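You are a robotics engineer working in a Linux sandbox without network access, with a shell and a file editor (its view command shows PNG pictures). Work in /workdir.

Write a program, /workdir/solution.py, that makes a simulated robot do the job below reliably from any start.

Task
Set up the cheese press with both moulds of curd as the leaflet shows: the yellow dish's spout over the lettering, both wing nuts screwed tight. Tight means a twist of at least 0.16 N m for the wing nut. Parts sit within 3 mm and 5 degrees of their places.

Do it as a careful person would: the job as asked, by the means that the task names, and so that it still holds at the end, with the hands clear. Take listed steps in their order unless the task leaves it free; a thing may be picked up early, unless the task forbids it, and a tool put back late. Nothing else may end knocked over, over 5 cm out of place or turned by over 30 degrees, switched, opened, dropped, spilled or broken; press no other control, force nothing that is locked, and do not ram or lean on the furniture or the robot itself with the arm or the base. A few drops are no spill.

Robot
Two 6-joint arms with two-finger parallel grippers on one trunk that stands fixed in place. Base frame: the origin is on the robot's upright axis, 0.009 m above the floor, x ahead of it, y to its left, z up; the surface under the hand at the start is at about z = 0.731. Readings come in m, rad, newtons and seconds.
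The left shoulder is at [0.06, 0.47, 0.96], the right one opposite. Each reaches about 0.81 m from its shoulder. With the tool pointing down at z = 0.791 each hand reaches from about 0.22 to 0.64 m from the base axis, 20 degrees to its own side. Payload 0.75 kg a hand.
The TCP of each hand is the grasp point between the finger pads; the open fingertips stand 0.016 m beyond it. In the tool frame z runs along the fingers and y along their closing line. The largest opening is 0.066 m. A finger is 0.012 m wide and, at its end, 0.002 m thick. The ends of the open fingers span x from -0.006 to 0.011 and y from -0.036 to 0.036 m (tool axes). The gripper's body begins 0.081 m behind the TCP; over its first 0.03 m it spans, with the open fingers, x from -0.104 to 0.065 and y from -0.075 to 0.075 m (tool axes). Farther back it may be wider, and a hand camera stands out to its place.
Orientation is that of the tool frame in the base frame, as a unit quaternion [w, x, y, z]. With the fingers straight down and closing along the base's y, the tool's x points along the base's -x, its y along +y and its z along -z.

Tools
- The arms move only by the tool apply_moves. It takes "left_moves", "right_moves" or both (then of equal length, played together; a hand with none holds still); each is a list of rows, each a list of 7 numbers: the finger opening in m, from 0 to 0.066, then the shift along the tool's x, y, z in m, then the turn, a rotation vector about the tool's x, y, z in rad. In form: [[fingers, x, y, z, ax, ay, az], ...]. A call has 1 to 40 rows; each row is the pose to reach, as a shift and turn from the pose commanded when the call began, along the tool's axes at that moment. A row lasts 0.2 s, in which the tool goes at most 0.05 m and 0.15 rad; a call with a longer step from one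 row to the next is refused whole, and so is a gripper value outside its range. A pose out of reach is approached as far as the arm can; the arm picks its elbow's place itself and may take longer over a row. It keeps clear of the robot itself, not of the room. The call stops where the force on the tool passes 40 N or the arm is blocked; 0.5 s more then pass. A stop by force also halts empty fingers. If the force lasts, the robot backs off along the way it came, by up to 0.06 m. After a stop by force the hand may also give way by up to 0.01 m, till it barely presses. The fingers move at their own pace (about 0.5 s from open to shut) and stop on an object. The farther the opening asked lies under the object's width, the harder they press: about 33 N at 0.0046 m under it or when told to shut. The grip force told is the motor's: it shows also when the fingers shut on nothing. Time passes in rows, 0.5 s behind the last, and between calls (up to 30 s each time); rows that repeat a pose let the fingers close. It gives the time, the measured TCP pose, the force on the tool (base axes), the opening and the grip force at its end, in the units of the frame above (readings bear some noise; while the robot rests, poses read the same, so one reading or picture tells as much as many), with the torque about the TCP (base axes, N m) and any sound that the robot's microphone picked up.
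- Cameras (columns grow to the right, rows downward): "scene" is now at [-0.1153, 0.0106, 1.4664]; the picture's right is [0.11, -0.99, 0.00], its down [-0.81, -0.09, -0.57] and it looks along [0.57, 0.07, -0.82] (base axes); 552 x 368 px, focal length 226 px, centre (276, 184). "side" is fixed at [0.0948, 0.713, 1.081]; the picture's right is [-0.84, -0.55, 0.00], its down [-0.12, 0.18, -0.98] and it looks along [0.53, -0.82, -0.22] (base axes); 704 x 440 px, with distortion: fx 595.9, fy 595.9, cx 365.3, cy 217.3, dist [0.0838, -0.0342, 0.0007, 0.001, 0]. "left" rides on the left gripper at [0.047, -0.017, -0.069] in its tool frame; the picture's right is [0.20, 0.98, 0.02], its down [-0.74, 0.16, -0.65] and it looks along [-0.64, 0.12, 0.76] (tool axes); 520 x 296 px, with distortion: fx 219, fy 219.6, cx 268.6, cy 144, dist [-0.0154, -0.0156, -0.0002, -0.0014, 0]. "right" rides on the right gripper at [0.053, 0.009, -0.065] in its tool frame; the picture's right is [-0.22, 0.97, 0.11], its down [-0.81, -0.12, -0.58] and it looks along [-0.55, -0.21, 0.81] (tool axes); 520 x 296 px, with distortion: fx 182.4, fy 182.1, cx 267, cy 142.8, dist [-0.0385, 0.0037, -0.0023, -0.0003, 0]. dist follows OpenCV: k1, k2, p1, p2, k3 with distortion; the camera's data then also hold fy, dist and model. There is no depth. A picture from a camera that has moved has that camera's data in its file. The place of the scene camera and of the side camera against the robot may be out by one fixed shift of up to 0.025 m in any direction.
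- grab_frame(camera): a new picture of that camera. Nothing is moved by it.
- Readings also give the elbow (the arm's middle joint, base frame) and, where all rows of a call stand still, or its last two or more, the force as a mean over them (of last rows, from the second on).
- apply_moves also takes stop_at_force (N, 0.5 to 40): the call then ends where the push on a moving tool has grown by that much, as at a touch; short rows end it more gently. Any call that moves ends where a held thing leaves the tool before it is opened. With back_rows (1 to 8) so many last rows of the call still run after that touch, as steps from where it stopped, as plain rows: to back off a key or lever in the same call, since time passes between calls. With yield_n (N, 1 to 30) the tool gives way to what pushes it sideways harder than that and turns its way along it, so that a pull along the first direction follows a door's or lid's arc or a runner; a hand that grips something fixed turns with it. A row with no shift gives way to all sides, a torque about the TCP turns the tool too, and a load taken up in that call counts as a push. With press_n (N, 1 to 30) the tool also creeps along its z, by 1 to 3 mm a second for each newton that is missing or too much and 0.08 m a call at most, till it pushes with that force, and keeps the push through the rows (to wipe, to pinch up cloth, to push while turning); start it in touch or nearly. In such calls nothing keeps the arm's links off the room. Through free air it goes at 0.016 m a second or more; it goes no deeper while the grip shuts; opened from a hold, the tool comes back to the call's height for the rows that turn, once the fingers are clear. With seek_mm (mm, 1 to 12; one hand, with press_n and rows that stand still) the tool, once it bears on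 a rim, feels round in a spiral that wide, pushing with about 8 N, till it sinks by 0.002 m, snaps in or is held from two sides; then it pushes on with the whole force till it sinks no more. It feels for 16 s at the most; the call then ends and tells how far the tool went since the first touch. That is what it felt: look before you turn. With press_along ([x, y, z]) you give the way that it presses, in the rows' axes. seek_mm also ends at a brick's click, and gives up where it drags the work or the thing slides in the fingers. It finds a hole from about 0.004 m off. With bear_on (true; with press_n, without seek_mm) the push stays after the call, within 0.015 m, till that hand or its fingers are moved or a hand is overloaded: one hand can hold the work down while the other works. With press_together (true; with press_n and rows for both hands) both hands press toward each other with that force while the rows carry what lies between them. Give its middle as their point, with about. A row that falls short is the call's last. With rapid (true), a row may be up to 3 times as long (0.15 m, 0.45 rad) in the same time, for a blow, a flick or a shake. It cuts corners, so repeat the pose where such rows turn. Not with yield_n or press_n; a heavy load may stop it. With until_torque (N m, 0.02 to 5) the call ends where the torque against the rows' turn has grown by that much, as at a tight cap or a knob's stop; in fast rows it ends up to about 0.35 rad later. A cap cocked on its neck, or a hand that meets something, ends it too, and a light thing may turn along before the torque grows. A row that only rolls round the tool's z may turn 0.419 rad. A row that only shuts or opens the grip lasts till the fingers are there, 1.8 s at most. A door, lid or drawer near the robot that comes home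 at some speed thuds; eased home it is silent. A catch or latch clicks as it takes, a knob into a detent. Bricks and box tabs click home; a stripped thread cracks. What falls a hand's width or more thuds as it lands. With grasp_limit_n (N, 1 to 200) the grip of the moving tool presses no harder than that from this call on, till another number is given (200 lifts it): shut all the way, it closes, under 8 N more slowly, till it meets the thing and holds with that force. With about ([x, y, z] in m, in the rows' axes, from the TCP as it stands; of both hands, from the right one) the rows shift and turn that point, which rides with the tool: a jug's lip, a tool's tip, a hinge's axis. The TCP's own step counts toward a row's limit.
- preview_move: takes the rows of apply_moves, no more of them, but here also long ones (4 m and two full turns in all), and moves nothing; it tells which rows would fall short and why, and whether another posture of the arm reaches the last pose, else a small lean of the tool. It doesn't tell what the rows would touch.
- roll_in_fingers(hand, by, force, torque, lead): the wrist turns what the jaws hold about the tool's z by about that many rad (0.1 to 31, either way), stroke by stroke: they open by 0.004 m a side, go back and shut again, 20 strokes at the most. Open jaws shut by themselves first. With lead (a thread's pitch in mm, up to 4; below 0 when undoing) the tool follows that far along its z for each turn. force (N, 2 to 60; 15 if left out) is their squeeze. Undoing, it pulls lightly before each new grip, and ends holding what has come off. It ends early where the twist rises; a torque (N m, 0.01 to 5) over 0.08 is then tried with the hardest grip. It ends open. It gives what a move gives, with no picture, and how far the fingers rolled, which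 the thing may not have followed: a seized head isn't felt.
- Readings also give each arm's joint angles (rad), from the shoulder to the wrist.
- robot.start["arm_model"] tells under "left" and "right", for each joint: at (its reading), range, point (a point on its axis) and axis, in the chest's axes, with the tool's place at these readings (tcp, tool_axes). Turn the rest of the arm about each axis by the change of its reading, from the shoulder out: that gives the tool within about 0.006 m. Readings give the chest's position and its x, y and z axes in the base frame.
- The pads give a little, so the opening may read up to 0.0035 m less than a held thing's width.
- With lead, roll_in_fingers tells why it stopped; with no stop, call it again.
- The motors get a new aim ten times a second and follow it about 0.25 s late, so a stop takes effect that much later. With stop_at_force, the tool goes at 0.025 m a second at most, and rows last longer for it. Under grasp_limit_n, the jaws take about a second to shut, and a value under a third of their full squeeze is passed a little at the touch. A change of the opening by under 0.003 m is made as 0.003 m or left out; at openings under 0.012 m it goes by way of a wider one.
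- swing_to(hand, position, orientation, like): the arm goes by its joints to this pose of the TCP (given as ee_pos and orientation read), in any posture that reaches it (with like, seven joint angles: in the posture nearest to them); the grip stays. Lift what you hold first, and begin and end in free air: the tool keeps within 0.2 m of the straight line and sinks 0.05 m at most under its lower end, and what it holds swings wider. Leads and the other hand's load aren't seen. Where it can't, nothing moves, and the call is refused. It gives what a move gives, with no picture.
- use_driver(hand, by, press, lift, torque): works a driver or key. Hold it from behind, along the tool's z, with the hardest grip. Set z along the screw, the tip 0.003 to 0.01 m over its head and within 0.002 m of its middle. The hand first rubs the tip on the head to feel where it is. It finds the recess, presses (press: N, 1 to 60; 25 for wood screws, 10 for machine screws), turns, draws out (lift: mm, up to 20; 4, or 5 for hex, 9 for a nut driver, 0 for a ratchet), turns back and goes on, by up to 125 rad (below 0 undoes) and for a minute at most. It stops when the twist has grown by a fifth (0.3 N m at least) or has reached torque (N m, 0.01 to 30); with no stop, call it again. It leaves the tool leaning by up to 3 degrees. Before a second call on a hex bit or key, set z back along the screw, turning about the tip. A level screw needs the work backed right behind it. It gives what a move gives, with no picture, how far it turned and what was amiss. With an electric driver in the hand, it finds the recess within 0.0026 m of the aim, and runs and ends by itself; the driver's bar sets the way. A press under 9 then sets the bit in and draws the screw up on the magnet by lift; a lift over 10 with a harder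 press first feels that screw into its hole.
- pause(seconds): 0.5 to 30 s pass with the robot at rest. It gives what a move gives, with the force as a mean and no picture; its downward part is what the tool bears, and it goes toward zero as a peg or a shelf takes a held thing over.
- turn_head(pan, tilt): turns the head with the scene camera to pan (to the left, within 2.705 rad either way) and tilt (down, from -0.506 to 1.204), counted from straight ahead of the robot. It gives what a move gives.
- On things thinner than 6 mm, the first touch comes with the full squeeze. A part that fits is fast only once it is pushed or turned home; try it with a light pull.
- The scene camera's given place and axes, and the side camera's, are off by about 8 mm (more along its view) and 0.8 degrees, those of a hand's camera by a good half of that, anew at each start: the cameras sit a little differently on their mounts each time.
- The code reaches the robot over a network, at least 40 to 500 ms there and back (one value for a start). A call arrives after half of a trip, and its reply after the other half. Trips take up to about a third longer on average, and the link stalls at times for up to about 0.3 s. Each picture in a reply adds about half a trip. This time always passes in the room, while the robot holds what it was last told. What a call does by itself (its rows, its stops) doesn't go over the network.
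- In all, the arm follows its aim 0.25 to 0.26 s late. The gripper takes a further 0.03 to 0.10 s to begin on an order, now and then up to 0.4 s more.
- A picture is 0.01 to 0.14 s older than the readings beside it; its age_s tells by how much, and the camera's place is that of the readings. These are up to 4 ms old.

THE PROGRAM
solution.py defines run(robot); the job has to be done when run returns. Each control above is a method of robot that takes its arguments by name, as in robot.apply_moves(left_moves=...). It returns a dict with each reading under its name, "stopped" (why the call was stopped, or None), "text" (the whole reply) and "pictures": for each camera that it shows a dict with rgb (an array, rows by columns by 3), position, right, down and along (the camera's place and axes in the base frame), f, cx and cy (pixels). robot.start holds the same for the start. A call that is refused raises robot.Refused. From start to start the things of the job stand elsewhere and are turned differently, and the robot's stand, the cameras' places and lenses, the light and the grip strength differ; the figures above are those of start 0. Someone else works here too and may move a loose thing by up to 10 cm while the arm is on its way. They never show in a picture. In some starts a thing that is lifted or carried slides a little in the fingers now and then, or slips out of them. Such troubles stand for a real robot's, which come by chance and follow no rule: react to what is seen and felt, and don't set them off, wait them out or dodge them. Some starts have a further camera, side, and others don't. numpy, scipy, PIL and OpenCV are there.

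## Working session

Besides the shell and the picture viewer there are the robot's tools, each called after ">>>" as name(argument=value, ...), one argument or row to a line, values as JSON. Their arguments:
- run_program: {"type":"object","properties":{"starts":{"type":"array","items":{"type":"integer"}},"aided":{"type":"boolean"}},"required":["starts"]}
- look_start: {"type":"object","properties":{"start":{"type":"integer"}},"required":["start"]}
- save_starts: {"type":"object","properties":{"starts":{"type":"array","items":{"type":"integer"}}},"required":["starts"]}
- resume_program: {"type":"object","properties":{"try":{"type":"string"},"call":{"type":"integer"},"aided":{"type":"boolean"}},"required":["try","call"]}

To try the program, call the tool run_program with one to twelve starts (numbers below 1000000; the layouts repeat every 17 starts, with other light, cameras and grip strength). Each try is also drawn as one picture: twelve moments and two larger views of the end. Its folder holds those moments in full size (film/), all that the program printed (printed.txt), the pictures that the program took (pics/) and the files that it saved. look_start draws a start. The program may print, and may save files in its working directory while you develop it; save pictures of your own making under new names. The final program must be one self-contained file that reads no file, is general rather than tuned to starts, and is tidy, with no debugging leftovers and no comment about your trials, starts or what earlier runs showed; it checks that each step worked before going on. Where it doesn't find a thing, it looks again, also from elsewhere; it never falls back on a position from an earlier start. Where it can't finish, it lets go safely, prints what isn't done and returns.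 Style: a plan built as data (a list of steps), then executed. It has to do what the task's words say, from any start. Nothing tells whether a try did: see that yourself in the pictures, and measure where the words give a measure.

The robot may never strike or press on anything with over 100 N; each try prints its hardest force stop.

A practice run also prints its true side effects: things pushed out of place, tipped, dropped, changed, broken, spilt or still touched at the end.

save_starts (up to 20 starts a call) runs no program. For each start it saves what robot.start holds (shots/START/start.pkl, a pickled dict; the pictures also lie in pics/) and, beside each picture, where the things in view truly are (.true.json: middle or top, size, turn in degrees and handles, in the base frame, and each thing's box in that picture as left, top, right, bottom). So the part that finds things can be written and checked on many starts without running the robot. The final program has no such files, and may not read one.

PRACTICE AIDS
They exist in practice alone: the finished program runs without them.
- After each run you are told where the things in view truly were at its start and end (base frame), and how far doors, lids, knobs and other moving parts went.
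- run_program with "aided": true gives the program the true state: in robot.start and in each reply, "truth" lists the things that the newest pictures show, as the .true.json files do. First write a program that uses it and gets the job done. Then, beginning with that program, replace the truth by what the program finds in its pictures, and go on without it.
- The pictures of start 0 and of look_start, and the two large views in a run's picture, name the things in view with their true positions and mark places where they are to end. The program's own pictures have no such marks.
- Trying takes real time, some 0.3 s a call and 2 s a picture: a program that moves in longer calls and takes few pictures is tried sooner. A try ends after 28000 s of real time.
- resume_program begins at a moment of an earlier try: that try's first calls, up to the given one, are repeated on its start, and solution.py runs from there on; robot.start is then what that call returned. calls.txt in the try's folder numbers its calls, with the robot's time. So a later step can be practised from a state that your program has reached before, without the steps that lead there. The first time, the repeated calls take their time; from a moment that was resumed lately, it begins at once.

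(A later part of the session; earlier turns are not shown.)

```bash
cd /workdir && cat src/30_scene.py src/35_swarm.py
```

```text
# --------------------------------------------------------------------- scene

def finger_slabs(width):
    """The corners of each piece of both fingers, in tool axes."""
    return [np.array([(x, side * (width / 2 + y), z) for z, *xs, inner, outer in pair
                      for x in xs for y in (inner, outer)])
            for side in (-1, 1) for pair in zip(FINGER, FINGER[1:])]


def finger_balls():
    """Points all over one finger, with a radius that grows away from its tip."""
    balls = []
    for z in np.array([16, 12, 8, 3, -2, -8, -14, -20, -28, -36, -45, -55, -65, -76]) * MM:
        low, high, inner, outer = (np.interp(-z, -FINGER[:, 0], column) for column in FINGER.T[1:])
        balls += [(x, y, z, 0.03 * (16 * MM - z))
                  for x in np.linspace(low, high, int((high - low) / 0.012) + 3)
                  for y in (inner, outer)]
    return np.array(balls)


# Balls that make up the gripper, in tool axes: x, y, z, radius.
FINGER_BALLS = finger_balls()
GRIPPER_BALLS = MM * np.array([
    *product((-20, 20), (-54, -27, 0, 27, 54), [-102], [24]), (60, 8, -88, 27), (60, -8, -88, 27),
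    (-50, 0, -112, 33), (-76, 0, -116, 37), (0, 0, -145, 45), (0, 0, -175, 42)])
PAD = np.array([3.3, 0, 13]) * MM


def hand_balls(width):
    finger = FINGER_BALLS + (0, width / 2, 0, 0)
    return np.r_[finger, finger * (1, -1, 1, 1), GRIPPER_BALLS]


def carried(T, balls):
    return np.c_[apply(T, balls[:, :3]), balls[:, 3]]


def link_balls(linkage, q):
    shoulder, _, elbow, wrist, *_ = linkage.chain(q + linkage.errors[:6])[1]
    return np.insert(np.r_[np.linspace(shoulder, elbow, 6), np.linspace(elbow, wrist, 9)], 3, 0.042, 1)


@dataclass
class Stance:
    """One arm's readings at one moment."""

    linkage: Linkage
    q: np.ndarray
    reading: np.ndarray
    width: float

    @property
    def T(self):
        return self.linkage.true_pose(self.q, self.reading)

    def balls(self):
        """Balls that enclose the arm without its fingers: x, y, z, radius."""
        return np.r_[link_balls(self.linkage, self.q), carried(self.T, GRIPPER_BALLS)]


class HandView(View):
    """A picture from a hand's camera, whose pose follows from the arm's."""

    def __init__(self, picture, stance):
        super().__init__(picture)
        self.stance = stance
        self.told_mount = inv(stance.reading) @ self.T

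    def expected(self):
        return self.stance.T @ self.stance.linkage.mount

    def tie(self):
        scale = np.diag(1 / spread(0.6 * MM, 0.15 * DEG))
        linkage, expected = self.stance.linkage, self.expected()
        return scale @ twist(self.T, expected), {
            self: scale, linkage: -scale @ linkage.sensitivity(self.stance.q, expected[:3, 3])}


def camera_mount(views):
    """Where a hand's camera sits against its fingers, which stand still in its pictures."""
    mean = copy(views[0])
    mean.T, mean.image = mean.told_mount, np.mean([view.image for view in views], 0)
    fingers = [Part("finger", pose(np.diag([1, side, 1]), (0, side * mean.stance.width / 2, 0)),
                    Gauge(1)) for side in (-1, 1)]
    slack = spread(np.array([2.5, 2.5, 4]) * MM, 0.005)
    adjust([mean], fingers, [anchor(mean, slack)], (14, 10, *COARSE, 0.7, 0.7))
    return mean.T


def linkage_tie(linkage):
    scale = np.diag(1 / linkage.SPREAD)
    return lambda: (-scale @ linkage.errors, {linkage: scale})


def gauge_tie(gauge):
    return lambda: (np.array([0.97 - gauge.scale]) / 0.03, {gauge: np.array([[1 / 0.03]])})


# How each kind may rest: turn about its x, height of its origin, and the headings to try.
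RESTS = {
    "dish": [(0, 0, range(0, 360, 6))],
    "beam": [(0, 0, range(0, 180, 2))],
    "mould": [(0, 0, [0]), (20, 2, range(0, 360, 45))],
    "follower": [(0, 0, [0]), (21, 2, range(0, 360, 45))],
    "nut": [(0, 0, range(0, 180, 12))],
}
TOPPLED = {
    "dish": [(-8, 6, range(0, 360, 6)), (8, 6, range(0, 360, 6))],
    "beam": [(90, 16, range(0, 180, 2))],
    "mould": [(90, 29, range(0, 360, 10))],
    "follower": [(109, 28, range(0, 360, 12))],
    "nut": [(95, 10, range(0, 360, 15)), (120, 13, range(0, 360, 15))],
}
PLATFORM = (0.21, 0.845)    # front edge and top of the robot's own platform
KINDS = ["dish", "beam", "mould", "mould", "follower", "follower", "nut", "nut"]
KEYED = {"dish": 2 * np.pi, "beam": np.pi}    # the turn after which these kinds fit again
CONVINCING = {"dish": 0.55, "beam": 0.62, "mould": 0.42, "follower": 0.45, "nut": 0.35}
CLEAR = 0.72    # a likeness that needs no second opinion
FLAT = np.array([0.02, 0.02, 0.2 * MM, 0.002, 0.002, 0.3])
LOOSE = np.array([0.02, 0.02, 0.008, 0.2, 0.2, 0.3])
RESTING = np.array([0.008, 0.008, MM, 0.005, 0.005, 0.1])
SNUG = np.array([0.5 * MM, 0.5 * MM, 0.2 * MM, 0.002, 0.002, 0.006])
ON_STUD = np.array([0.004, 0.004, 1.5 * MM, 0.01, 0.01, 0.3])
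GRIPPED = spread(2.5 * MM, 0.08)
WAVERING = spread(1.5 * MM, 0.3 * DEG)


def around(point, reach):
    return np.c_[point[:2] - reach, point[:2] + reach]


def level(height):
    return lambda grid: np.full(grid.shape[:-1], height)


def find_press(overview):
    """The board and the base that a picture from the head most likely shows."""
    found = []
    headings = np.arange(-120, -59, 2) * DEG
    boards = [Part("board", pose(rz(angle)), Gauge(0.965)) for angle in headings]
    for board in Sweep([overview], [(0.15, 1), (-0.9, 0.9)], level(0.75), 6 * MM).best(boards, 6):
        board.gauge = gauge = Gauge(0.965)
        slack = np.array([0.03, 0.03, 0.01, 0.01, 0.01, 0.1])
        adjust([overview], [board], [anchor(board, slack), gauge_tie(gauge)], MEDIUM)
        board.T = pose(righted(board.T), board.at)
        sweep = Sweep([overview], around(board.at, np.array([0.2, 0.4])), level(board.at[2]), 4 * MM)
        for base in sweep.best([Part("base", pose(rz(angle)), gauge) for angle in headings], 2):
            adjust([overview], [base], [anchor(base, FLAT)], MEDIUM)
            base.T = pose(righted(base.T), [*base.at[:2], board.at[2]])
            found.append((likeness([overview], [board], [base]) * likeness([overview], [base]),
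                          board, base))
    return max(found, key=lambda entry: entry[0])[1:]


class Scene:
    """What is known of the things on the table."""

    def __init__(self, board, base):
        self.board, self.base, self.gauge = board, base, board.gauge
        self.parts = [base]
        self.seated = {("base", 0): base}
        self.leaflet = None
        self.last_seen = {}    # for the kinds of which a part has gone missing

    @property
    def table(self):
        return self.board.spot(0, 0, -BOARD[2])[2]

    @property
    def things(self):
        return [self.board, self.leaflet, *self.parts]

    def area(self):
        return around(self.board.at - (0.02, 0, 0), np.array([0.28, 0.58]))

    def loose(self, kind=None):
        return [part for part in self.parts
                if part not in self.seated.values() and kind in (None, part.kind)]

    def missing(self):
        return list((Counter(KINDS) - Counter(part.kind for part in self.parts)).elements())

    def lose(self, part):
        self.parts.remove(part)
        self.seated = {place: other for place, other in self.seated.items() if other is not part}
        self.last_seen[part.kind] = part.at

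    def move_press(self, T):
        change = T @ inv(self.base.T)
        for part in self.seated.values():
            part.T = change @ part.T

    def fit_press(self, views, blurs, free=(), ties=()):
        """Fit the press as a whole, with any free parts at it; tell how alike it looks."""
        base = self.base
        stack = {part: base.local(part.at)[2] * self.gauge.scale
                 for part in self.seated.values() if part not in (base, *free)}
        standing = pose(righted(base.T), [*base.at[:2], self.board.at[2]])
        ties = [*ties, anchor(base, RESTING, standing), *(anchor(part, GRIPPED) for part in free),
                *(bond(part, base, SNUG) for part in stack)]
        adjust(views, [base, *stack, *free], ties, blurs, self.parts)
        for part, height in stack.items():
            relative = inv(base.T) @ part.T
            part.T = base.T @ pose(righted(relative), [*relative[:2, 3], height])
        return likeness(views, [base, *stack], self.parts)

    def lettering(self, views):
        """How much paler the base's near face is in the middle, where a lettered plate would be."""
        total = weight = 0.0
        for view, side in product(views, (-1, 1)):
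            patches = [[self.base.spot(side * x, -64.4, z) for x in xs for z in (11, 15, 20)]
                       for xs in (range(5, 55, 2), range(80, 105))]
            pixels, _ = view.project(patches)
            if view.sees(pixels).all() and self.base.local(view.at)[1] < -0.09:
                middle, end = view.sample(pixels)[..., 2].mean(1) + 6
                size = norm(pixels[0, 2] - pixels[0, 0]) ** 2
                total, weight = total + size * np.log(middle / end), weight + size
        return total / weight if weight else np.nan

    def align(self, views):
        """Find one arm's errors roughly, trying several guesses at those of its wrist."""
        linkage, found = views[0].stance.linkage, []
        for guess in np.r_[np.zeros((1, 3)), CUBE]:
            board, base = things = [thing.posed(thing.T) for thing in (self.board, self.base)]
            linkage.errors = np.pad(guess, (3, linkage.size - 6)) * linkage.SPREAD
            for view in views:
                view.T = view.expected()
            ties = [anchor(board, np.array([3 * MM, 3 * MM, 3 * MM, 1e-4, 1e-4, 0.005])),
                    bond(base, board, FLAT / 5), linkage_tie(linkage), *(view.tie for view in views)]
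            adjust(views, things, ties, (16, 12, *COARSE), [base])
            found.append((sum(likeness([view], things, [base]) for view in views), linkage.errors))
        _, linkage.errors = max(found, key=lambda entry: entry[0])
        for view in views:
            view.T = view.expected()

    def lay_flat(self, part):
        """Level a part that is seen to stand on the board or the table; tell whether it does."""
        foot = part.world(part.shape.foot)[:, 2]
        for floor in (self.board.at[2], self.table):
            if part is self.base or np.abs(foot - floor).max() < 3.5 * MM:
                part.T = pose(righted(part.T), [*part.at[:2], floor])
                return True
        return False

    def calibrate(self, overview, views, blurs):
        """Fit both arms and the known parts to all pictures at once."""
        things = [self.board, *self.parts]
        ties = [anchor(overview, spread(0.012, 0.015)), gauge_tie(self.gauge),
                anchor(self.board, np.array([0.1, 0.1, 0.03, 1e-4, 1e-4, 0.3])),
                *map(linkage_tie, {view.stance.linkage for view in views}),
                *(view.tie for view in views)]
        ties += [bond(part, self.board, FLAT if self.lay_flat(part) else LOOSE)
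                 for part in self.parts]
        adjust([overview, *views], things, ties, blurs, self.parts)

    def floor(self, grid):
        """Height of the board or table under points, eased over the board's edge."""
        local = self.board.local(np.insert(grid[..., :2], 2, self.board.at[2], axis=-1))
        beyond = (np.abs(local[..., :2]) - np.array(BOARD[:2]) * MM).max(-1)
        return self.board.at[2] - BOARD[2] * MM * np.clip(beyond / 0.04 + 0.5, 0, 1)

    def find_leaflet(self, views):
        sheets = [Part("leaflet", self.board.T @ pose(rx(60 * DEG), (x, 0.24, 0.12)), Gauge(1))
                  for x in np.arange(-0.15, 0.16, 0.05)]
        for sheet in sheets:
            adjust(views, [sheet], [anchor(sheet, FLAT * 3)], COARSE)
        self.leaflet = max(sheets, key=lambda sheet: likeness(views, [sheet]))

    def search(self, kind, views, area, rests=RESTS):
        """The likeliest part of a kind that lies free on the table besides the known ones, if any."""
        known = self.parts
        sweep = Sweep([view.without(self.things) for view in views], area, self.floor, 2.5 * MM)
        poses = [Part(kind, pose(rz(angle * DEG) @ rx(turn * DEG), UP * height * MM), self.gauge)
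                 for turn, height, headings in rests[kind] for angle in headings]

        def fitted(part):
            near = [view for view in views if len(view.outline(part)[0]) > 8]
            adjust(near, [part], [anchor(part, LOOSE)], FINE if kind == "nut" else MEDIUM, known)
            return likeness(near, [part], known) * self.may_rest(part), part

        def best(parts):
            return max(map(fitted, parts), key=lambda entry: entry[0])

        guesses = sorted(sweep.best(poses, 10), key=lambda part: not self.may_rest(part))[:6]
        if kind == "dish":
            guesses += [dish.posed(dish.T @ pose(rz(np.pi))) for dish in guesses[:2]]
        _, part = best(guesses)
        jolts = np.r_[np.zeros((1, 3)), np.eye(3), -np.eye(3)] * 0.1 * min(part.shape.radius, 0.07)
        score, part = best(part.posed(shifted(part.T, jolt)) for jolt in jolts)
        self.lay_flat(part)
        return part if score > CONVINCING[kind] else None

    def gaps(self, balls, skip=None, reach=0.03):
        """How far each ball stays from the things on the table, up to reach."""
        gaps = np.full(len(balls), reach)
        for thing in [self.leaflet, *self.parts]:
            near = norm(balls[:, :3] - thing.at) - balls[:, 3] < thing.shape.radius + reach
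            if thing is not skip and near.any():
                gaps[near] = np.minimum(gaps[near], thing.distance(balls[near, :3]) - balls[near, 3])
        return gaps

    def heights(self, balls):
        """How far each ball stays from the table, the board and the robot's platform."""
        points = balls[:, :3]
        table = points[:, 2] - self.table
        platform = np.maximum(points[:, 0] - PLATFORM[0], points[:, 2] - PLATFORM[1])
        return np.min([table, self.board.distance(points), platform], 0) - balls[:, 3]

    def room(self, points, reach=0.03):
        """How far each point stays from all that is known, up to reach."""
        balls = np.insert(points, 3, 0, axis=1)
        return np.minimum(self.gaps(balls, reach=reach), self.heights(balls))

    def may_rest(self, part):
        """Whether a part at this pose would touch something without being inside it."""
        points = part.world(part.shape.points)
        twins = [other for other in self.parts if other.kind == part.kind]
        return (self.room(points).min() < 0.01
                and self.room(0.7 * points + 0.3 * part.middle).min() > -3 * MM
                and all(norm(part.middle - twin.middle) > 0.02 for twin in twins))
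class Swarm:
    """Finds a part at any turn, also on or against other things.

    Many poses are strewn over an area. Each climbs by itself to where the part's outline
    agrees best with those edges in the pictures that the known things do not explain.
    """

    CELL = 4 * MM
    UNSEEN = 0.1    # the agreement granted to an edge that a picture does not cover

    def __init__(self, scene, views, kind, place, reach):
        self.scene, self.part = scene, Part(kind, np.eye(4), scene.gauge)
        self.views = [view.unexplained(scene.things, scene.leaflet) for view in views]
        self.random = np.random.default_rng(len(views))
        self.radius = norm(self.part.shape.points - self.part.shape.middle).max()
        self.place, self.reach = np.r_[place[:2], scene.board.at[2] + 0.02], reach
        box = [*around(place, reach + self.radius), (scene.table - 0.012, scene.table + 0.23)]
        self.cells = np.stack(np.meshgrid(*(np.arange(*span, self.CELL) for span in box),
                                          indexing="ij"), -1)
        self.room = scene.room(self.cells.reshape(-1, 3), self.radius).astype(np.float32)

    def softened(self, view, blur):
        """The view's edge field, blurred by about this length at the middle of the area."""
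        sigma = max(0.4, blur * view.f / max(0.15, norm(self.place - view.at)))
        field = cv2.GaussianBlur(view.field * view.clear[..., None], (0, 0), sigma)
        field /= np.maximum(norm(field), 1 / np.hypot(1, 0.6 * sigma))[..., None]
        return np.where(view.clear[..., None], np.pad(field, ((0, 0), (0, 0), (0, 1))),
                        np.float32([0, 0, self.UNSEEN]))

    def hover(self, middles, turns):
        """How far each pose stays from all that is known; negative if inside something."""
        shape = self.part.shape
        points = self.part.world(shape.points - shape.middle)[::len(shape.points) // 50]
        index = (turns @ points.T + (middles - self.cells[0, 0, 0])[..., None]) / self.CELL + 0.5
        index = np.ravel_multi_index(index.astype(int).swapaxes(0, 1), self.cells.shape[:3], "clip")
        return self.room[index].min(1)

    def agreement(self, view, field, middles, turns):
        eyes = np.einsum("ni,nij->nj", view.at - middles, turns)
        axes = np.float32(view.T[:3, :3].T @ turns * self.part.gauge.scale)
        points, tangents = np.split((axes @ self.part.shape.aspects(eyes)).swapaxes(0, 1), 2, -1)
        x, y, z = points + np.float32((middles - view.at) @ view.T[:3, :3]).T[..., None]
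        x, y = x / np.maximum(z, 1e-3), y / np.maximum(z, 1e-3)
        dx, dy = tangents[0] - x * tangents[2], tangents[1] - y * tangents[2]
        f, cx, cy = map(float, (view.f, *view.centre))
        a, b, unseen = cv2.split(cv2.remap(field, f * x + cx, f * y + cy, cv2.INTER_LINEAR,
                                           borderValue=(0, 0, self.UNSEEN)))
        return (unseen + (a * (dy * dy - dx * dx) - 2 * b * dx * dy) / (dx * dx + dy * dy + 1e-12)).mean(1)

    def scores(self, fields, middles, turns):
        scores = -25 * np.maximum(np.abs(self.hover(middles, turns)) - 0.005, 0)
        for batch in np.array_split(np.arange(len(scores)), len(scores) // 1000 + 1):
            scores[batch] += np.mean([self.agreement(view, field, middles[batch], turns[batch])
                                      for view, field in zip(self.views, fields)], 0)
        return scores

    def seeds(self, fields, count):
        """The better of many random poses near a support, half of them turned as for a rest."""
        cells = self.cells.reshape(-1, 3)
        near = ((self.room > 0) & (self.room < min(self.radius, 0.04)) & (cells[:, 0] > PLATFORM[0])
                & (np.abs(cells - self.place)[:, :2].max(1) < self.reach))
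        rests = [turn for turn, _, _ in RESTS[self.part.kind] + TOPPLED[self.part.kind]]
        angles = self.random.uniform(0, 360, (count, 3))
        angles[::2, 0], angles[::2, 1] = 0, self.random.choice(rests, count // 2)
        turns = Rotation.from_euler("zxz", angles, degrees=True).as_matrix()
        middles = self.random.normal(self.random.choice(cells[near], count), self.CELL / 2)
        middles[:, 2] -= self.hover(middles, turns)
        kept = np.argsort(-self.scores(fields, middles, turns))[:count // 30]
        return middles[kept], turns[kept]

    def climb(self):
        fields = [self.softened(view, 0.08 * self.radius) for view in self.views]
        middles, turns = map(np.concatenate, zip(*(self.seeds(fields, 20000) for _ in range(12))))
        for step in np.geomspace(0.22, 0.04, 5):
            fields = [self.softened(view, 0.3 * step * self.radius) for view in self.views]
            scores = self.scores(fields, middles, turns)
            for _ in range(20):
                sizes = self.random.uniform(0.2 * step, step, (len(scores), 1))
                shifts, spins = self.random.normal(0, sizes, (2, len(scores), 3))
                moved = middles + 0.6 * self.radius * shifts
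                spun = Rotation.from_rotvec(spins).as_matrix() @ turns
                tried = self.scores(fields, moved, spun)
                won = tried > scores
                middles[won], turns[won], scores[won] = moved[won], spun[won], tried[won]
            kept = np.argsort(-scores)[:len(scores) // 2]
            middles, turns = middles[kept], turns[kept]
        while len(middles):
            yield self.part.posed(pose(turns[0], middles[0] - turns[0] @ self.part.middle))
            unlike = norm(middles - middles[0]) / self.radius + norm(turns[..., 2] - turns[0, :, 2]) / 2
            middles, turns = middles[unlike > 0.4], turns[unlike > 0.4]

    def merit(self, part):
        """How well, and on how much of its outline, the pictures bear a part out."""
        known = self.scene.parts
        return (likeness(self.views, [part], known) * np.cbrt(extent(self.views, part, known))
                * self.scene.may_rest(part))

    def refined(self, parts):
        for part in parts:
            adjust(self.views, [part], [anchor(part, LOOSE)], (2.8, *FINE), self.scene.parts)
        return sorted(parts, key=self.merit, reverse=True)

    def guesses(self, hints=()):
        """Parts at the likeliest poses, best first; the best are also tried turned round."""
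        parts = self.refined([*hints, *islice(self.climb(), 30)])
        return self.refined(parts + [part.posed(part.flipped(axis))
                                     for part in parts[:3] for axis in part.T[:3, :3].T])
```

```bash
cd /workdir && cat src/45_planning.py src/50_eyes.py
```

```text
# ------------------------------------------------------------------- planning

# Where the pads may pinch each kind: x, y, z, turn of the tool, width, and a cost.
PINCHES = {
    "dish": [(x, y, z, turn + flip, 3, cost) for flip in (0, 180) for x, y, z, turn, cost in [
        (0, 40.6, 14, 0, 0), (-83, 0, 16, 90, 2.5), (83, 0, 16, 90, 2.5),
        *product((-30, 30), (-40.6, 40.6), [15], [0], [1])]],
    "mould": [(0, 0, 53, 0, 58, 0)],
    "follower": [(0, 0, 33, 0, 25, 0)],
    "beam": [(x, 0, 9, 0, 32, abs(x) / 12) for x in (0, -20, 20, -40, 40, -80, 80, -116, 116)],
    "nut": [(0, 0, 4, 0, 19, 0), (0, 0, 15, 90, 50, 3)],
}
MAKESHIFT_PINCHES = {
    "dish": [(x, y, 15, turn, 3, 3) for x, y, turn in product((-60, 60), (-40.6, 40.6), (0, 180))],
    "mould": [(0, 0, 35, 0, 58, 1), (0, 0, 18, 0, 58, 3)],
    "follower": [(0, 0, 43, 0, 25, 2), (0, 0, 7, 0, 51.4, 4)],
    "beam": [],
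    "nut": [(18, 0, 16, turn, 3, 3) for turn in (0, 180)],
}
SYMMETRIES = {kind: np.array([pose(rz(angle * DEG)) for angle in range(0, 360, step)])
              for kind, step in dict(dish=360, mould=10, follower=10, beam=180, nut=180).items()}
LEVERS = np.array([0.65, 0.65, 0.45, 0.22, 0.25, 0.1])    # farthest travel per radian of each joint
ABOVE_FINGERS = 14 * DEG    # how far over its middle a hand's picture is free of the fingers
HOVER = 0.04
NEVER = 1e3


@dataclass(eq=False)
class Grasp:
    """A way to hold a part: the tool's pose in the part's axes."""

    T: np.ndarray
    width: float
    cost: float = 0.0

    @property
    def opening(self):
        return min(OPEN, self.width + 0.013)


def grasps(part, makeshift):
    """Ways to hold a part; unless a makeshift will do, only those with which it can stand."""
    found, pinches, most = [], PINCHES[part.kind], 67.5
    cants = (0, -10, 10, -16, 16, -21, 21) if part.kind == "beam" else (0,)
    if makeshift:
        pinches, most, cants = pinches + MAKESHIFT_PINCHES[part.kind], 157.5, {*cants, -16, 16}
    for (*point, turn, width, cost), lean, cant in product(
            pinches, np.arange(-most, most + 1, 7.5), cants):
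        R = rz(turn * DEG) @ rx(cant * DEG) @ ry(lean * DEG) @ FINGERS_DOWN
        grasp = Grasp(pose(R, np.array(point) * MM * part.gauge.scale - R @ PAD),
                      width * MM * part.gauge.scale, cost + (cant / 12) ** 2)
        hand = carried(grasp.T, hand_balls(grasp.opening))
        rise = max(0, 0.5 * MM - (hand[:, 2] - hand[:, 3]).min())
        if rise < 6 * MM:
            grasp.T = shifted(grasp.T, rise * UP)
        elif not makeshift:
            continue
        body = carried(part.T @ grasp.T, GRIPPER_BALLS)
        if (part.distance(body[:, :3]) - body[:, 3]).min() > 2 * MM:
            found.append(grasp)
    return found


def cramp(q):
    """A cost that grows as joint readings near their limits."""
    room = leeway(q)
    cost = (np.maximum(0.4 - room, 0) / 0.2) ** 2 + (np.maximum(0.12 - room, 0) / 0.03) ** 2
    return np.where(room > 0.03, cost, NEVER)


@dataclass
class Transfer:
    """One arm takes a part with the tool at a pose, maybe only to set it down on the way."""

    arm: Arm
    grasp: Grasp
    tool: np.ndarray
    cost: float
    stopover: np.ndarray = None
    head_on: bool = False

    @property
    def lead(self):
        """The direction from which the hand comes: along the fingers, or from above."""
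        _, closing, along = self.tool[:3, :3].T
        return -along if self.head_on else unit(UP - closing[2] * closing)


class Planner:
    """Chooses grasps, resting places, viewpoints and routes that the arms can manage."""

    def __init__(self, scene, arms):
        self.scene, self.arms = scene, arms
        self.tried = []    # transfers that have not got the present step done

    def other(self, arm):
        return self.arms[arm is self.arms[0]]

    def strain(self, arm, tools, rise):
        """How awkward tool poses are for an arm, which must also reach a little above them."""
        raised = tools + pose(None, max(rise, 0.02) * UP) - np.eye(4)
        lean = np.arccos(np.clip(-tools[..., 2, 2], -1, 1))
        low = (tools[..., 2, :3] @ GRIPPER_BALLS[:, :3].T - GRIPPER_BALLS[:, 3]).min(-1)
        barred = (tools[..., 2, 3] + low < self.scene.table) | (np.abs(tools[..., 2, 1]) > 0.55)
        return ((lean / 0.7) ** 2 + NEVER * barred
                + np.maximum(cramp(arm.linkage.solve(tools)), cramp(arm.linkage.solve(raised))))

    def crowding(self, arm, tool, grasp, part, rise):
        """A cost that grows as the open hand, on its way down, comes near other things."""
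        hand = carried(tool, hand_balls(grasp.opening))
        balls = np.r_[hand, hand + (0, 0, rise / 2, 0), hand + (0, 0, rise, 0),
                      link_balls(arm.linkage, arm.linkage.solve(tool))]
        gap = self.scene.gaps(balls, part, 0.014).min()
        graze = max(2 * MM - gap, -MM - self.scene.heights(hand).min())
        return ((0.014 - gap) / 0.007) ** 2 + 10 * (graze > 0) if graze < 4 * MM else NEVER

    def hold(self, arm, grasp, part, poses, rise=HOVER):
        """The easiest way to have a grasp on the part at one of these poses: cost and tool."""
        tools = (np.array(poses)[:, None] @ SYMMETRIES[part.kind] @ grasp.T).reshape(-1, 4, 4)
        strains = self.strain(arm, tools, rise)
        best = NEVER, None
        for index in np.argsort(strains):
            if strains[index] >= best[0]:
                break
            cost = strains[index] + self.crowding(arm, tools[index], grasp, part, rise)
            if cost < best[0]:
                best = cost, tools[index]
        return best

    def dislike(self, arm, grasp):
        return grasp.cost + 0.8 * sum(
            move.arm is arm and (np.abs(twist(move.grasp.T, grasp.T)) < spread(0.015, 0.2)).all()
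            for move in self.tried)

    def holds(self, ways, part, poses, rise=HOVER):
        found = {way: self.hold(*way, part, poses, rise) for way in ways}
        return {way: (self.dislike(*way) + cost, tool) for way, (cost, tool) in found.items()
                if cost < NEVER}

    def transfer(self, part, goals, rise):
        """The next move of a part: to one of its goals, or to a place for a better grasp."""
        for makeshift in (False, True)[int(part.toppled):]:
            ways = list(product(self.arms, grasps(part, makeshift)))
            picks = self.holds(ways, part, [part.T], 0 if makeshift else HOVER)
            places = self.holds(ways, part, goals, rise)
            options = [Transfer(*way, tool, cost + places[way][0])
                       for way, (cost, tool) in picks.items() if way in places]
            if picks and places and min((option.cost for option in options), default=NEVER) > 7:
                options += islice(self.relays(part, picks, places), 20)
            if options:
                best = min(options, key=lambda option: option.cost)
                self.tried.append(replace(best, head_on=makeshift))
                return self.tried[-1]
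        self.scene.lose(part)
        raise Setback(f"no arm can get at the {part.kind}")

    def resting_places(self, part):
        """Free, level places in front of the robot where the part can stand, or lie if toppled."""
        scene, places = self.scene, []
        rests = [pose(rz(angle * DEG)) for angle in range(0, 360 // len(SYMMETRIES[part.kind]), 20)]
        if part.toppled:
            turn, height, _ = TOPPLED[part.kind][0]
            rests += [pose(rz(angle * DEG) @ rx(turn * DEG), UP * height * MM * scene.gauge.scale)
                      for angle in range(0, 360, 30)]
        front = scene.board.spot(0, -BOARD[1], 0)[0] - 0.13
        for x, y, rest in product(np.arange(max(front, 0.29), 0.63, 0.025),
                                  np.arange(-0.4, 0.41, 0.04), rests):
            shadow = part.posed(shifted(rest, (x, y, 0))).world(part.shape.points[::3])
            floor = scene.floor(shadow)
            if np.ptp(floor) < 3 * MM and shadow[:, 0].min() > PLATFORM[0] + 0.04:
                if scene.gaps(np.c_[shadow[:, :2], floor + 0.015, 0 * floor], part).min() > 0.02:
                    places.append(shifted(rest, (x, y, floor.max())))
        return np.array(places).reshape(-1, 4, 4)

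    def relays(self, part, picks, places):
        spots = self.resting_places(part)
        variants = spots[:, None] @ SYMMETRIES[part.kind]

        def ranked(holds):
            ways = sorted(holds, key=lambda way: holds[way][0])[:1440 // variants.shape[1]]
            return ways, np.array([
                holds[arm, grasp][0] + self.strain(arm, variants @ grasp.T, HOVER).min(1)
                for arm, grasp in ways])

        def easiest(holds, ways, costs, spot):
            tried = [(way, *self.hold(*way, part, [spot]))
                     for way in (ways[index] for index in np.argsort(costs)[:4])]
            return min(((way[1].cost + holds[way][0] + cost, way) for way, cost, _ in tried),
                       key=lambda entry: entry[0])

        (takers, taking), (setters, setting) = ranked(picks), ranked(places)
        for index in np.argsort(taking.min(0) + setting.min(0))[:600]:
            first, way = easiest(picks, takers, taking[:, index], spots[index])
            second, _ = easiest(places, setters, setting[:, index], spots[index])
            if first + second < NEVER:
                yield Transfer(*way, picks[way][1], first + second + 5, spots[index])

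    def clearance(self, arm):
        """A function that tells how far the arm and its load stay from all else."""
        hand, other = hand_balls(max(arm.opening, arm.stance().width)), self.other(arm).balls()
        if arm.load:
            rim = apply(arm.hold, arm.load.shape.points[::2] * self.scene.gauge.scale)
            hand = np.r_[hand, np.insert(rim, 3, 0, axis=1)]

        def gap(q):
            balls = np.r_[carried(arm.linkage.true_pose(q), hand), link_balls(arm.linkage, q)]
            apart = cdist(balls[:, :3], other[:, :3]) - balls[:, 3:] - other[:, 3]
            return min(self.scene.gaps(balls, arm.load).min(), self.scene.heights(balls).min(),
                       apart.min() - 0.02)

        return gap

    def way_out(self, arm):
        """The direction in which to lift the load: up, or on a slant if something overhangs."""
        gap = self.clearance(arm)
        least = min(0, gap(arm.q)) - 2 * MM

        def trouble(way):
            path = arm.linkage.solve(np.array(line(arm.T, shifted(arm.T, HOVER * way), 0.005, 1)))
            scraping = sum(max(0, least - gap(q)) if leeway(q) > -0.05 else 0.2 * MM for q in path)
            return scraping - 0.004 * way[2]

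        return min([UP, *(rz(azimuth * DEG) @ ry(slant * DEG) @ UP
                          for slant, azimuth in product((40, 70), range(0, 360, 30)))], key=trouble)

    def route(self, arm, goal):
        """Joint readings to pass through on a short and clear way to the goal."""
        gap, start, risks = self.clearance(arm), arm.q, {}
        least = min(0.009, gap(start), gap(goal)) - 3 * MM

        def detours(q):
            T = arm.linkage.true_pose(q)
            outward = rz(arm.linkage.bearing(T[:3, 3]))[:, 0]
            found = np.r_[
                arm.linkage.solve(np.array([
                    shifted(T, up * UP - back * outward)
                    for up, back in product((0.05, 0.1, 0.16, 0.23), (0, 0.07, 0.16))])),
                q - np.outer((0.2, 0.4), (0, 1, 0, 0, 0, 0))]
            return [q, *found[leeway(found) > 0.03]]

        def length(path):
            return norm(np.diff(path, axis=0) * LEVERS).sum()

        def risk(*leg):
            key = np.array(leg).tobytes()
            if key not in risks:
                risks[key] = 0
                samples = np.linspace(*leg, int(length(leg) / 0.015) + 1)
                for q in np.r_[samples[4::5], samples]:
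                    room = gap(q)
                    if room < least:
                        risks[key] = NEVER
                        break
                    risks[key] += 0.3 * max(0, 1 - room / 0.03) ** 2
            return risks[key]

        best, chosen = NEVER, None
        for path in sorted(([start, *vias, goal] for vias in product(detours(start), detours(goal))),
                           key=length):
            cost = length(path)
            for index in (0, 2, 1):
                cost += risk(*path[index:index + 2]) if cost < best else 0
            if cost < best:
                best, chosen = cost, path
        if chosen is None:
            raise Setback(f"no clear way for the {arm.side} arm")
        return chosen

    def viewpoint(self, arm, target, distances, cost):
        """Joint readings for a look at a point; cost tells how poor a pose of the camera is."""
        cameras = np.array([
            pose(rz(azimuth * DEG) @ rx(-(90 + dip) * DEG) @ rz(roll * DEG), target)
            @ pose(rx(-ABOVE_FINGERS), -distance * UP) for azimuth, dip, roll, distance
            in product(range(0, 360, 20), (22, 38, 55), (-70, -35, 0, 35, 70), distances)])
        q, gap = arm.linkage.solve(cameras @ inv(arm.linkage.mount)), self.clearance(arm)
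        efforts = 0.3 * cramp(q) + 0.5 * norm((q - arm.q) * LEVERS)
        found = {}
        for index in np.argsort(efforts + 20 * norm(cameras[:, :3, 3] - target)):
            if len(found) < 90 and leeway(q[index]) > 0.1 and gap(q[index]) > 0.022:
                found[index] = efforts[index] + cost(cameras[index])
        if not found:
            raise Setback(f"the {arm.side} arm finds no place to look from")
        return q[min(found, key=found.get)]
# -------------------------------------------------------------------- looking

# Poses of the right hand about its shoulder, mirrored for the left one:
# distance, bearing, height, and the tool's lean, roll and lean aside.
PARK = (0.32, -25, 1.03, 0, 0, 0)
SURVEY = [(0.42, -5, 0.99, 0, 5, 0), (0.55, 3, 0.98, 10, 70, 0), (0.60, 24, 1.0, 25, 145, 0),
          (0.50, 42, 1.0, 10, 60, -20), (0.34, 25, 0.99, 15, -25, 0), (0.53, 45, 1.0, 0, -45, 0),
          (0.62, 43, 1.0, 30, -135, 0), (0.48, -3, 1.0, 0, -155, 0), (0.48, 15, 0.99, 0, -80, 20)]


def station(arm, distance, bearing, height, lean, roll, aside):
    mirror = -SIDES[arm.side] * DEG
    point = arm.linkage.shoulder * [1, 1, 0] + rz(mirror * bearing) @ (distance, 0, height)
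    return arm.joints(arm.linkage.reaching(point, lean * DEG, mirror * roll, mirror * aside))


def put_back(poses):
    for body, T in poses.items():
        body.T = T


class Eyes:
    """Takes pictures and keeps the scene up to date."""

    def __init__(self, machine, arms):
        self.machine, self.arms = machine, arms
        self.scene = self.head = None    # head is the survey's picture from the head
        self.blanks = {}    # per arm a view with nothing hidden but its own fingers

    def hide_arms(self, view, own=None, arms=None):
        for arm in arms or self.arms:
            stance = arm.stance()
            for slab in finger_slabs(stance.width):
                view.hide_hull(apply(stance.T, slab))
            if arm is not own:
                view.hide_balls(stance.balls())
        return view

    def overview(self):
        view = View(self.machine.picture("scene"))
        if self.head is not None:
            view.T = self.head.T
        return self.hide_arms(view)

    def view(self, arm):
        view = HandView(self.machine.picture(arm.side), arm.stance())
        view.T = view.expected()
        return self.hide_arms(view, arm)

    def tour(self, arm):
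        views = []
        for stop in SURVEY:
            arm.swing(station(arm, *stop))
            self.machine.call("pause", seconds=0.5)
            views.append(HandView(self.machine.picture(arm.side), arm.stance()))
        arm.swing(station(arm, *PARK))
        arm.linkage.mount = camera_mount(views)
        for view in views:
            view.T = view.expected()
            for slab in finger_slabs(view.stance.width):
                view.hide_hull(apply(view.stance.T, slab))
        self.blanks[arm] = views[0]
        return views

    def survey(self, pan):
        """Find the press and its parts, and calibrate the cameras and arms against them."""
        for arm in self.arms:
            arm.linkage.errors = np.zeros(Linkage.size)
            arm.follow(arm.q + np.linspace(0, 1, 5)[1:, None] * [0, -0.22, 0.1, 0, 0.1, 0])
        for arm in self.arms:
            arm.swing(station(arm, *PARK))
        self.machine.call("turn_head", pan=pan, tilt=0.82)
        overview = self.overview()
        scene = Scene(*find_press(overview))
        views = []
        for arm in self.arms:
            views += self.tour(arm)
            scene.align(views[-len(SURVEY):])
        scene.calibrate(overview, views, COARSE)
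        if likeness(views, [scene.base]) < 0.4:
            raise Setback("cannot find the base of the press")
        scene.find_leaflet([overview])
        for kind in KINDS:
            scene.parts += filter(None, [scene.search(kind, [overview, *views], scene.area())])
        scene.calibrate(overview, views, FINE)
        self.scene, self.head = scene, overview
        return [overview, *views]

    def locate(self, arm, part, slack, guesses=()):
        """Fit one part to a hand's picture, if need be from other poses; tell the likeness."""
        view, others = self.view(arm), [other for other in self.scene.parts if other is not part]
        jolts = [rz(angle * DEG)[:, 0] * 5 * MM for angle in range(0, 360, 60)]
        best = -1
        for T in [part.T, *guesses, *(shifted(part.T, jolt) for jolt in jolts)]:
            for blurs in (MEDIUM, COARSE) if best < CLEAR else ():
                guess = part.posed(T)
                adjust([view], [guess], [anchor(guess, slack)], blurs, others)
                score = likeness([view], [guess], others)
                if score > best + 0.03:
                    best, part.T = score, guess.T
        return best

    def inspect(self, arms, part):
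        """Fit a part and the press to the hands' pictures, as the first hand places them."""
        scene, views = self.scene, [self.view(arm) for arm in arms]
        ties = [anchor(view, WAVERING) for view in views[1:]]
        before = {body: body.T for body in [*views, *scene.parts]}
        best, fitted = 0.3, None
        for blurs in (MEDIUM, (16, 12, *COARSE)):
            score = scene.fit_press(views, blurs, [part], ties) if best < 0.6 else 0
            if score > best + 0.03:
                best, fitted = score, {body: body.T for body in before}
            put_back(before)
        if fitted is None:
            raise Setback("the press is no longer where it was")
        put_back(fitted)
        if arms[0].load is part:
            arms[0].hold = inv(arms[0].T) @ part.T
        return likeness(views, [part], scene.parts)

    def doubt(self, arm, helper, part, guide):
        """A function that tells how ill the helper's camera places a part against its guide."""
        prior = np.diag(spread(3 * MM, 0.01) ** -2)
        lever = (part.shape.foot ** 2).sum(1).mean()
        weights = np.r_[1, 1, 0.7, 0, 0, lever * (part.kind in KEYED)]

        def information(view):
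            own, other = (view.information(thing, self.scene.parts, part.at) + prior
                          for thing in (part, guide))
            return own @ np.linalg.solve(own + other, other)

        def cost(camera):
            view = self.hide_arms(self.blanks[helper].moved(camera), arms=[arm])
            return 2 * np.log(weights @ np.diag(inv(known + information(view))))

        known = information(self.view(arm))
        return cost
```

```bash
cd /workdir && cat src/60_handling.py src/62_searching.py
```

```text
# ------------------------------------------------------------------- handling

# Where each kind belongs, in millimetres of the kind that guides it: distance from the middle,
# height at rest, height at which the guide begins, and the heights under which all of its foot
# is seen when it has entered and when it rests.
SEATS = {
    "dish": ("base", 0, DECK, RAIL_TOP, 39, 37.8),
    "mould": ("dish", RING_X, DISH_FLOOR, RING_TOP, 8.3, 8),
    "follower": ("mould", 0, CURD_TOP, MOULD_TOP, 67, 58),
    "beam": ("base", 0, DECK + DISH_FLOOR + CURD_TOP + FOLLOWER_TOP, STUD_TOP, 172, 144.5),
    "nut": ("base", STUD_X, STUD_TOP - 5, STUD_TOP, 172.6, 172.6),
}


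class Seat:
    """One place on the press; side is -1 on the left, 1 on the right and 0 in the middle."""

    def __init__(self, scene, kind, side):
        guide, x, self.rest, self.entry, self.entered, self.rested = SEATS[kind]
        self.guide = scene.seated.get((guide, side)) or scene.seated[guide, 0]
        self.kind, self.x = kind, side * x
        self.rise = max(HOVER, (self.entry - self.rest + 20) * MM)

    def point(self, height):
        return self.guide.spot(self.x, 0, height)

    def goals(self):
        turns = np.arange(0, 180, 15) * DEG if self.kind == "nut" else [0]
        return [pose(righted(self.guide.T) @ rz(turn), self.point(self.rest)) for turn in turns]

    def turn(self, part):
        """How far the part has yet to turn about the upright."""
        period = KEYED.get(self.kind)
        return wrap(heading(self.guide.T) - heading(part.T), period) if period else 0.0

    def pose(self, part, height):
        return pose(rz(self.turn(part)) @ righted(part.T), self.point(height))

    def miss(self, part):
        return norm((part.at - self.point(self.rest))[:2]) + 0.1 * abs(self.turn(part))

    def height(self, part):
        return self.guide.local(part.world(part.shape.foot))[:, 2].max() / MM

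    def holds(self, part):
        play = self.rested - self.rest + 2.5
        return self.rest - 6 < self.height(part) < self.rested and self.miss(part) < play * MM

    def settle(self, part):
        """Take the height and level of a seated part from its seat."""
        relative = inv(self.guide.T) @ part.T
        place = np.array([self.x, 0, self.rest]) * MM * part.gauge.scale
        place[:2] += np.clip(relative[:2, 3] - place[:2], -1.2 * MM, 1.2 * MM)
        part.T = self.guide.T @ pose(righted(relative), place)


class Hands:
    """Takes parts up and puts them in their seats."""

    def __init__(self, eyes):
        self.eyes, self.scene, self.arms = eyes, eyes.scene, eyes.arms
        self.planner = Planner(self.scene, self.arms)

    def go(self, arm, q):
        if np.abs(arm.q - q).max() > 0.03:
            arm.travel(self.planner.route(arm, q))

    def park(self, arm):
        self.go(arm, station(arm, *PARK))

    def park_both(self):
        with suppress(Setback):
            self.park(self.arms[1])
        for arm in self.arms:
            self.park(arm)

    def look_at(self, arm, target, distances, cost):
        arm.opening = OPEN
        self.go(arm, self.planner.viewpoint(arm, target, distances, cost))
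        return self.eyes.view(arm)

    def observe(self, arm, part, seat):
        """Bring the other hand's camera to where this one works; give the arms that see it."""
        helper, target = self.planner.other(arm), seat.point(seat.entry + 8)
        if part.kind == "beam":
            target = max((seat.guide.spot(x, 0, seat.entry) for x in (-STUD_X, STUD_X)),
                         key=lambda stud: stud @ arm.T[:3, 0])
        with suppress(Setback):
            self.look_at(helper, target, (0.13, 0.17, 0.22, 0.3),
                         self.eyes.doubt(arm, helper, part, seat.guide))
            return [arm, helper]
        return [arm]

    def pick(self, part, move):
        arm, relative = move.arm, inv(part.T) @ move.tool
        self.park(self.planner.other(arm))
        arm.opening = move.grasp.opening
        self.go(arm, arm.joints(shifted(move.tool, HOVER * move.lead)))
        for height in (0.55 * HOVER, 0):
            before = part.T
            if self.eyes.locate(arm, part, RESTING) < 0.4:
                part.T = before
                self.scene.lose(part)
                raise Setback(f"the {part.kind} is no longer where it was")
            if norm(part.at - before[:3, 3]) > 0.01:
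                raise Setback(f"the {part.kind} has shifted")
            arm.reach(shifted(part.T @ relative, height * move.lead))
        width = arm.grip(0)
        if width < MM or not -7 * MM < width - move.grasp.width < 9 * MM:
            raise Setback(f"the fingers missed the {part.kind}")
        arm.load, arm.hold = part, inv(arm.T) @ part.T
        arm.rise(HOVER, self.planner.way_out(arm))
        self.check_hold(arm)

    def check_hold(self, arm):
        """See how the load sits in the fingers, where it may have slid or swung."""
        part, tool = arm.load, arm.T
        guesses = [shifted(turned(part.T, rot(tool[:3, 1] * angle * DEG), apply(tool, PAD)),
                           -slide * MM * UP)
                   for angle, slide in ((0, 5), (10, 0), (-10, 0), (0, 10), (22, 3), (-22, 3))]
        if self.eyes.locate(arm, part, GRIPPED, guesses) < 0.3:
            part.T = tool @ arm.hold
            raise Setback(f"cannot see the {part.kind} in the fingers")
        arm.hold = inv(tool) @ part.T

    def watch(self, watchers):
        """Place the first arm's load against the press."""
        arm, part = watchers[0], watchers[0].load
        if self.eyes.inspect(watchers, part) < 0.5:
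            self.check_hold(arm)
            self.eyes.inspect(watchers, part)

    def check_curd(self, watchers, part):
        """Notice a mould that was found again upside down, which its outline hardly shows."""
        if part.kind == "mould" and part.kind in self.scene.last_seen:
            views, curd = [self.eyes.view(arm) for arm in watchers], Part("curd", part.T, part.gauge)
            if extent(views, curd, [part]) > 20 and likeness(views, [curd], [part]) < 0.22:
                part.T = part.flipped(part.T[:3, 0])
                watchers[0].hold = inv(watchers[0].T) @ part.T
                raise Setback("the mould is upside down")

    def carry(self, arm, goals, rise):
        """Bring the load over the easiest of these poses, and give that pose."""
        grasp = Grasp(inv(arm.hold), arm.stance().width)
        _, tool = self.planner.hold(arm, grasp, arm.load, goals, rise)
        if tool is None:
            raise Setback(f"the {arm.load.kind} sits too awkwardly in the fingers")
        goal = tool @ arm.hold
        self.go(arm, arm.joints(shifted(tool, rise * UP)))
        self.check_hold(arm)
        return goal

    def release(self, arm, rise):
        arm.load = None
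        arm.grip(arm.stance().width + 0.014)
        arm.rise(rise)

    def set_down(self, arm, spots):
        spot = self.carry(arm, spots, HOVER)
        arm.feel_down(shifted(spot, -2 * MM * UP) @ inv(arm.hold), 3 * MM)
        self.release(arm, HOVER)

    def enter(self, watchers, seat, sway):
        """Line the load up over its seat and ease it in; tell whether it has entered."""
        arm, part = watchers[0], watchers[0].load
        for _ in range(3):
            arm.reach(seat.pose(part, seat.entry + 5) @ inv(arm.hold), 2 * MM)
            self.watch(watchers)
            if seat.miss(part) < 2.5 * MM:
                break
        arm.feel_down(seat.pose(part, seat.entry - 8) @ inv(arm.hold), 0.5 * MM, sway)
        self.watch(watchers)
        return seat.height(part) < seat.entered

    def insert(self, arm, seat):
        part = arm.load
        self.carry(arm, seat.goals(), seat.rise)
        arm.glide(seat.pose(part, seat.entry + 14) @ inv(arm.hold), 0.005)
        watchers = self.observe(arm, part, seat)
        for sway in np.array([1, 1.5, 2.2] * 2) * MM:
            self.watch(watchers)
            self.check_curd(watchers, part)
            if self.enter(watchers, seat, sway):
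                break
            arm.glide(shifted(arm.T, 0.012 * UP), 0.004)
        else:
            raise Setback(f"the {part.kind} does not go in")
        if seat.entry - seat.rest > 8:
            arm.feel_down(seat.pose(part, seat.rest - 3) @ inv(arm.hold), 1.5 * MM, 0.5 * MM)
        self.release(arm, HOVER)
        self.check_seat(watchers, part, seat)

    def check_seat(self, watchers, part, seat):
        """Accept a part that is seen in its seat, or that looks no worse when placed there."""
        seen, found = self.eyes.inspect(watchers, part), part.T
        if seen < 0.35 or not seat.holds(part):
            part.T = seat.pose(part, seat.rest)
            if self.eyes.inspect(watchers, part) < max(seen - 0.01, 0.35) or not seat.holds(part):
                part.T = found
                raise Setback(f"the {part.kind} does not sit right")
        self.check_curd(watchers, part)
        seat.settle(part)

    def fit(self, kind, side):
        """Move a loose part of this kind to its seat, by way of a resting place if need be."""
        scene, seat = self.scene, Seat(self.scene, kind, side)
        if not scene.loose(kind):
            raise Setback(f"cannot find a {kind}")
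        part = max(scene.loose(kind), key=lambda part: (
            seat.miss(part) < 0.04, side * scene.base.local(part.at)[0]))
        for _ in range(4):
            move = self.planner.transfer(part, seat.goals(), seat.rise)
            self.pick(part, move)
            if move.stopover is None:
                self.insert(move.arm, seat)
                scene.seated[kind, side] = part
                self.planner.tried.clear()
                return
            self.set_down(move.arm, [move.stopover])
        raise Setback(f"found no good grasp on the {kind}")

    def set_aside(self, arm):
        arm.rise(HOVER)
        with suppress(Setback):
            self.park(self.planner.other(arm))
        self.set_down(arm, self.planner.resting_places(arm.load))

    def lower(self, arm):
        """Let the load down onto whatever is under it."""
        gap, tool = self.planner.clearance(arm), arm.T
        with suppress(Setback):
            while gap(arm.joints(shifted(tool, -3 * MM * UP))) > 0:
                tool = shifted(tool, -3 * MM * UP)
        with suppress(Setback):
            arm.glide(tool, 0.004, free=False)
        self.release(arm, HOVER)

    def recover(self):
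        """Leave both hands empty and in free air after a setback."""
        for arm in self.arms:
            for put_away in (self.set_aside, self.set_aside, self.lower):
                with suppress(Setback):
                    if arm.load and arm.grip(0) < MM:
                        self.scene.lose(arm.load)
                        arm.load = None
                    if arm.load:
                        put_away(arm)
            with suppress(Setback):
                if arm.opening == 0:
                    self.release(arm, HOVER)
                elif self.planner.clearance(arm)(arm.q) < 0.01:
                    arm.rise(HOVER)
# ------------------------------------------------------------------ searching

class Searcher:
    """Notices what has moved or is missing, and looks for it from new places."""

    def __init__(self, hands):
        self.hands, self.eyes, self.scene = hands, hands.eyes, hands.scene
        self.lookouts = []    # where the cameras have looked from so far
        self.sought = []    # the kinds that the last search did not find

    def glimpses(self, target, count, distances=(0.26, 0.32, 0.4), part=None):
        """Pictures of a place from new directions: from above, or where a part there shows best."""
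        hands, scene, views = self.hands, self.scene, []
        arm = hands.arms[int(target[1] < 0)]

        def cost(camera):
            sameness = sum(3 * np.exp(-(norm(camera[:3, 3] - lookout) / distances[0] / 0.6) ** 2)
                           for lookout in self.lookouts[-12:])
            if part is None:
                return sameness + 5 * camera[2, 2]
            shown = extent([self.eyes.blanks[arm].moved(camera)], part, scene.parts)
            return sameness - 10 * np.log(shown + 1)

        for _ in range(count):
            with suppress(Setback):
                hands.park(hands.planner.other(arm))
                view = hands.look_at(arm, target, distances, cost)
                adjust([view], [scene.board, *scene.parts], [anchor(view, WAVERING)], FINE, scene.parts)
                views.append(view)
                self.lookouts.append(view.at)
        return views

    def read_lettering(self, views):
        """Take the base to face away if its near face, seen closely, bears no lettering."""
        base = self.scene.base
        if not self.scene.lettering(views) > 0.2:
            close = self.hands.look_at(
                self.hands.arms[int(base.at[1] < 0)], base.spot(0, -64, 15), (0.17, 0.22, 0.3),
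                lambda camera: -20 * camera[:3, 2] @ base.T[:3, 1])
            if self.scene.lettering([close]) < 0.08:
                base.T = base.T @ pose(rz(np.pi))

    def has_changed(self, overview, part):
        """Whether the head, which saw the part well at the survey, no longer sees it there."""
        earlier, blockers = self.eyes.head.moved(overview.T), self.scene.parts
        earlier.clear &= overview.clear
        then = likeness([earlier], [part], blockers)
        return then > 0.35 and likeness([overview], [part], blockers) < 0.45 * then

    def find_press(self, overview):
        """Follow the press if the head sees it clearly better at another place."""
        scene, base = self.scene, self.scene.base
        before = {part: part.T for part in scene.parts}
        turns = [Part("base", pose(rz(heading(base.T) + angle * DEG)), scene.gauge)
                 for angle in range(-40, 41, 2)]
        sweep = Sweep([overview], around(base.at, 0.14), level(scene.board.at[2]), 4 * MM)
        best, found = likeness([overview], scene.seated.values(), scene.parts) + 0.2, before
        for guess in [base, *sweep.best(turns, 5)]:
            scene.move_press(guess.T)
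            score = scene.fit_press([overview], FINE)
            if score > best:
                best, found = score, {part: part.T for part in scene.parts}
            put_back(before)
        if found is not before:
            put_back(found)
            scene.fit_press(self.glimpses(base.at, 2), COARSE)

    def examine(self, guesses, views):
        """Look closely at the likeliest places; give each part found there, with its certainty."""
        scene, visited = self.scene, []
        for guess in guesses:
            if len(visited) < 3 and all(norm(guess.middle - place) > 0.05 for place in visited):
                visited.append(guess.middle)
                close = self.glimpses(guess.middle, 3, (0.15, 0.19, 0.24, 0.32), guess)
                swarm = Swarm(scene, close + views[:5], guess.kind, guess.middle, 0.03)
                part = swarm.guesses([guess])[0]
                yield likeness(swarm.views[:3], [part], scene.parts) - CONVINCING[part.kind], part

    def search_near(self, kind, overview, place):
        scene = self.scene
        views = [overview, *self.glimpses(np.r_[place[:2], scene.board.at[2]], 4)]
        swarm = Swarm(scene, views, kind, place, 0.19)
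        return self.examine((guess for guess in swarm.guesses() if scene.may_rest(guess)
                             and likeness(swarm.views, [guess], scene.parts) > CONVINCING[kind] / 2), views)

    def search_table(self, kind, overview):
        scene, views = self.scene, [overview]
        for y, x in product((0.42, 0.15, -0.15, -0.42), (0.38, 0.62)):
            views += self.glimpses(scene.board.at * (0, 0.5, 1) + (x, y, 0), 2)
        guesses = [scene.search(kind, views, scene.area() + (-0.08, 0.08), rests)
                   for rests in (RESTS, TOPPLED)]
        return self.examine(filter(None, guesses), [overview])

    def sightings(self, kind, overview):
        if kind in self.scene.last_seen:
            yield from self.search_near(kind, overview, self.scene.last_seen[kind])
        yield from self.search_table(kind, overview)
        yield from self.search_near(kind, overview, self.scene.base.at)

    def look_for(self, kind, overview):
        """Search till a part of this kind is clearly seen; failing that, take the likeliest."""
        best, found = -0.1, None
        for certainty, part in self.sightings(kind, overview):
            if certainty > best:
                best, found = certainty, part
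            if best > 0.06:
                break
        if found:
            if kind == "beam" and found.T[2, 2] < 0:    # it fits either way up
                found.T = found.flipped(found.T[:3, 0])
            self.scene.lay_flat(found)
            self.scene.parts.append(found)

    def take_stock(self, thorough):
        """Bring the scene up to date; if thorough, the arms get out of the picture first."""
        scene = self.scene
        if thorough:
            self.hands.park_both()
        overview = self.eyes.overview()
        if thorough:
            self.find_press(overview)
        for part in scene.loose():
            if self.has_changed(overview, part):
                scene.lose(part)
        for kind in scene.missing():
            if thorough or kind not in self.sought:
                self.look_for(kind, overview)
        self.sought = scene.missing()
```

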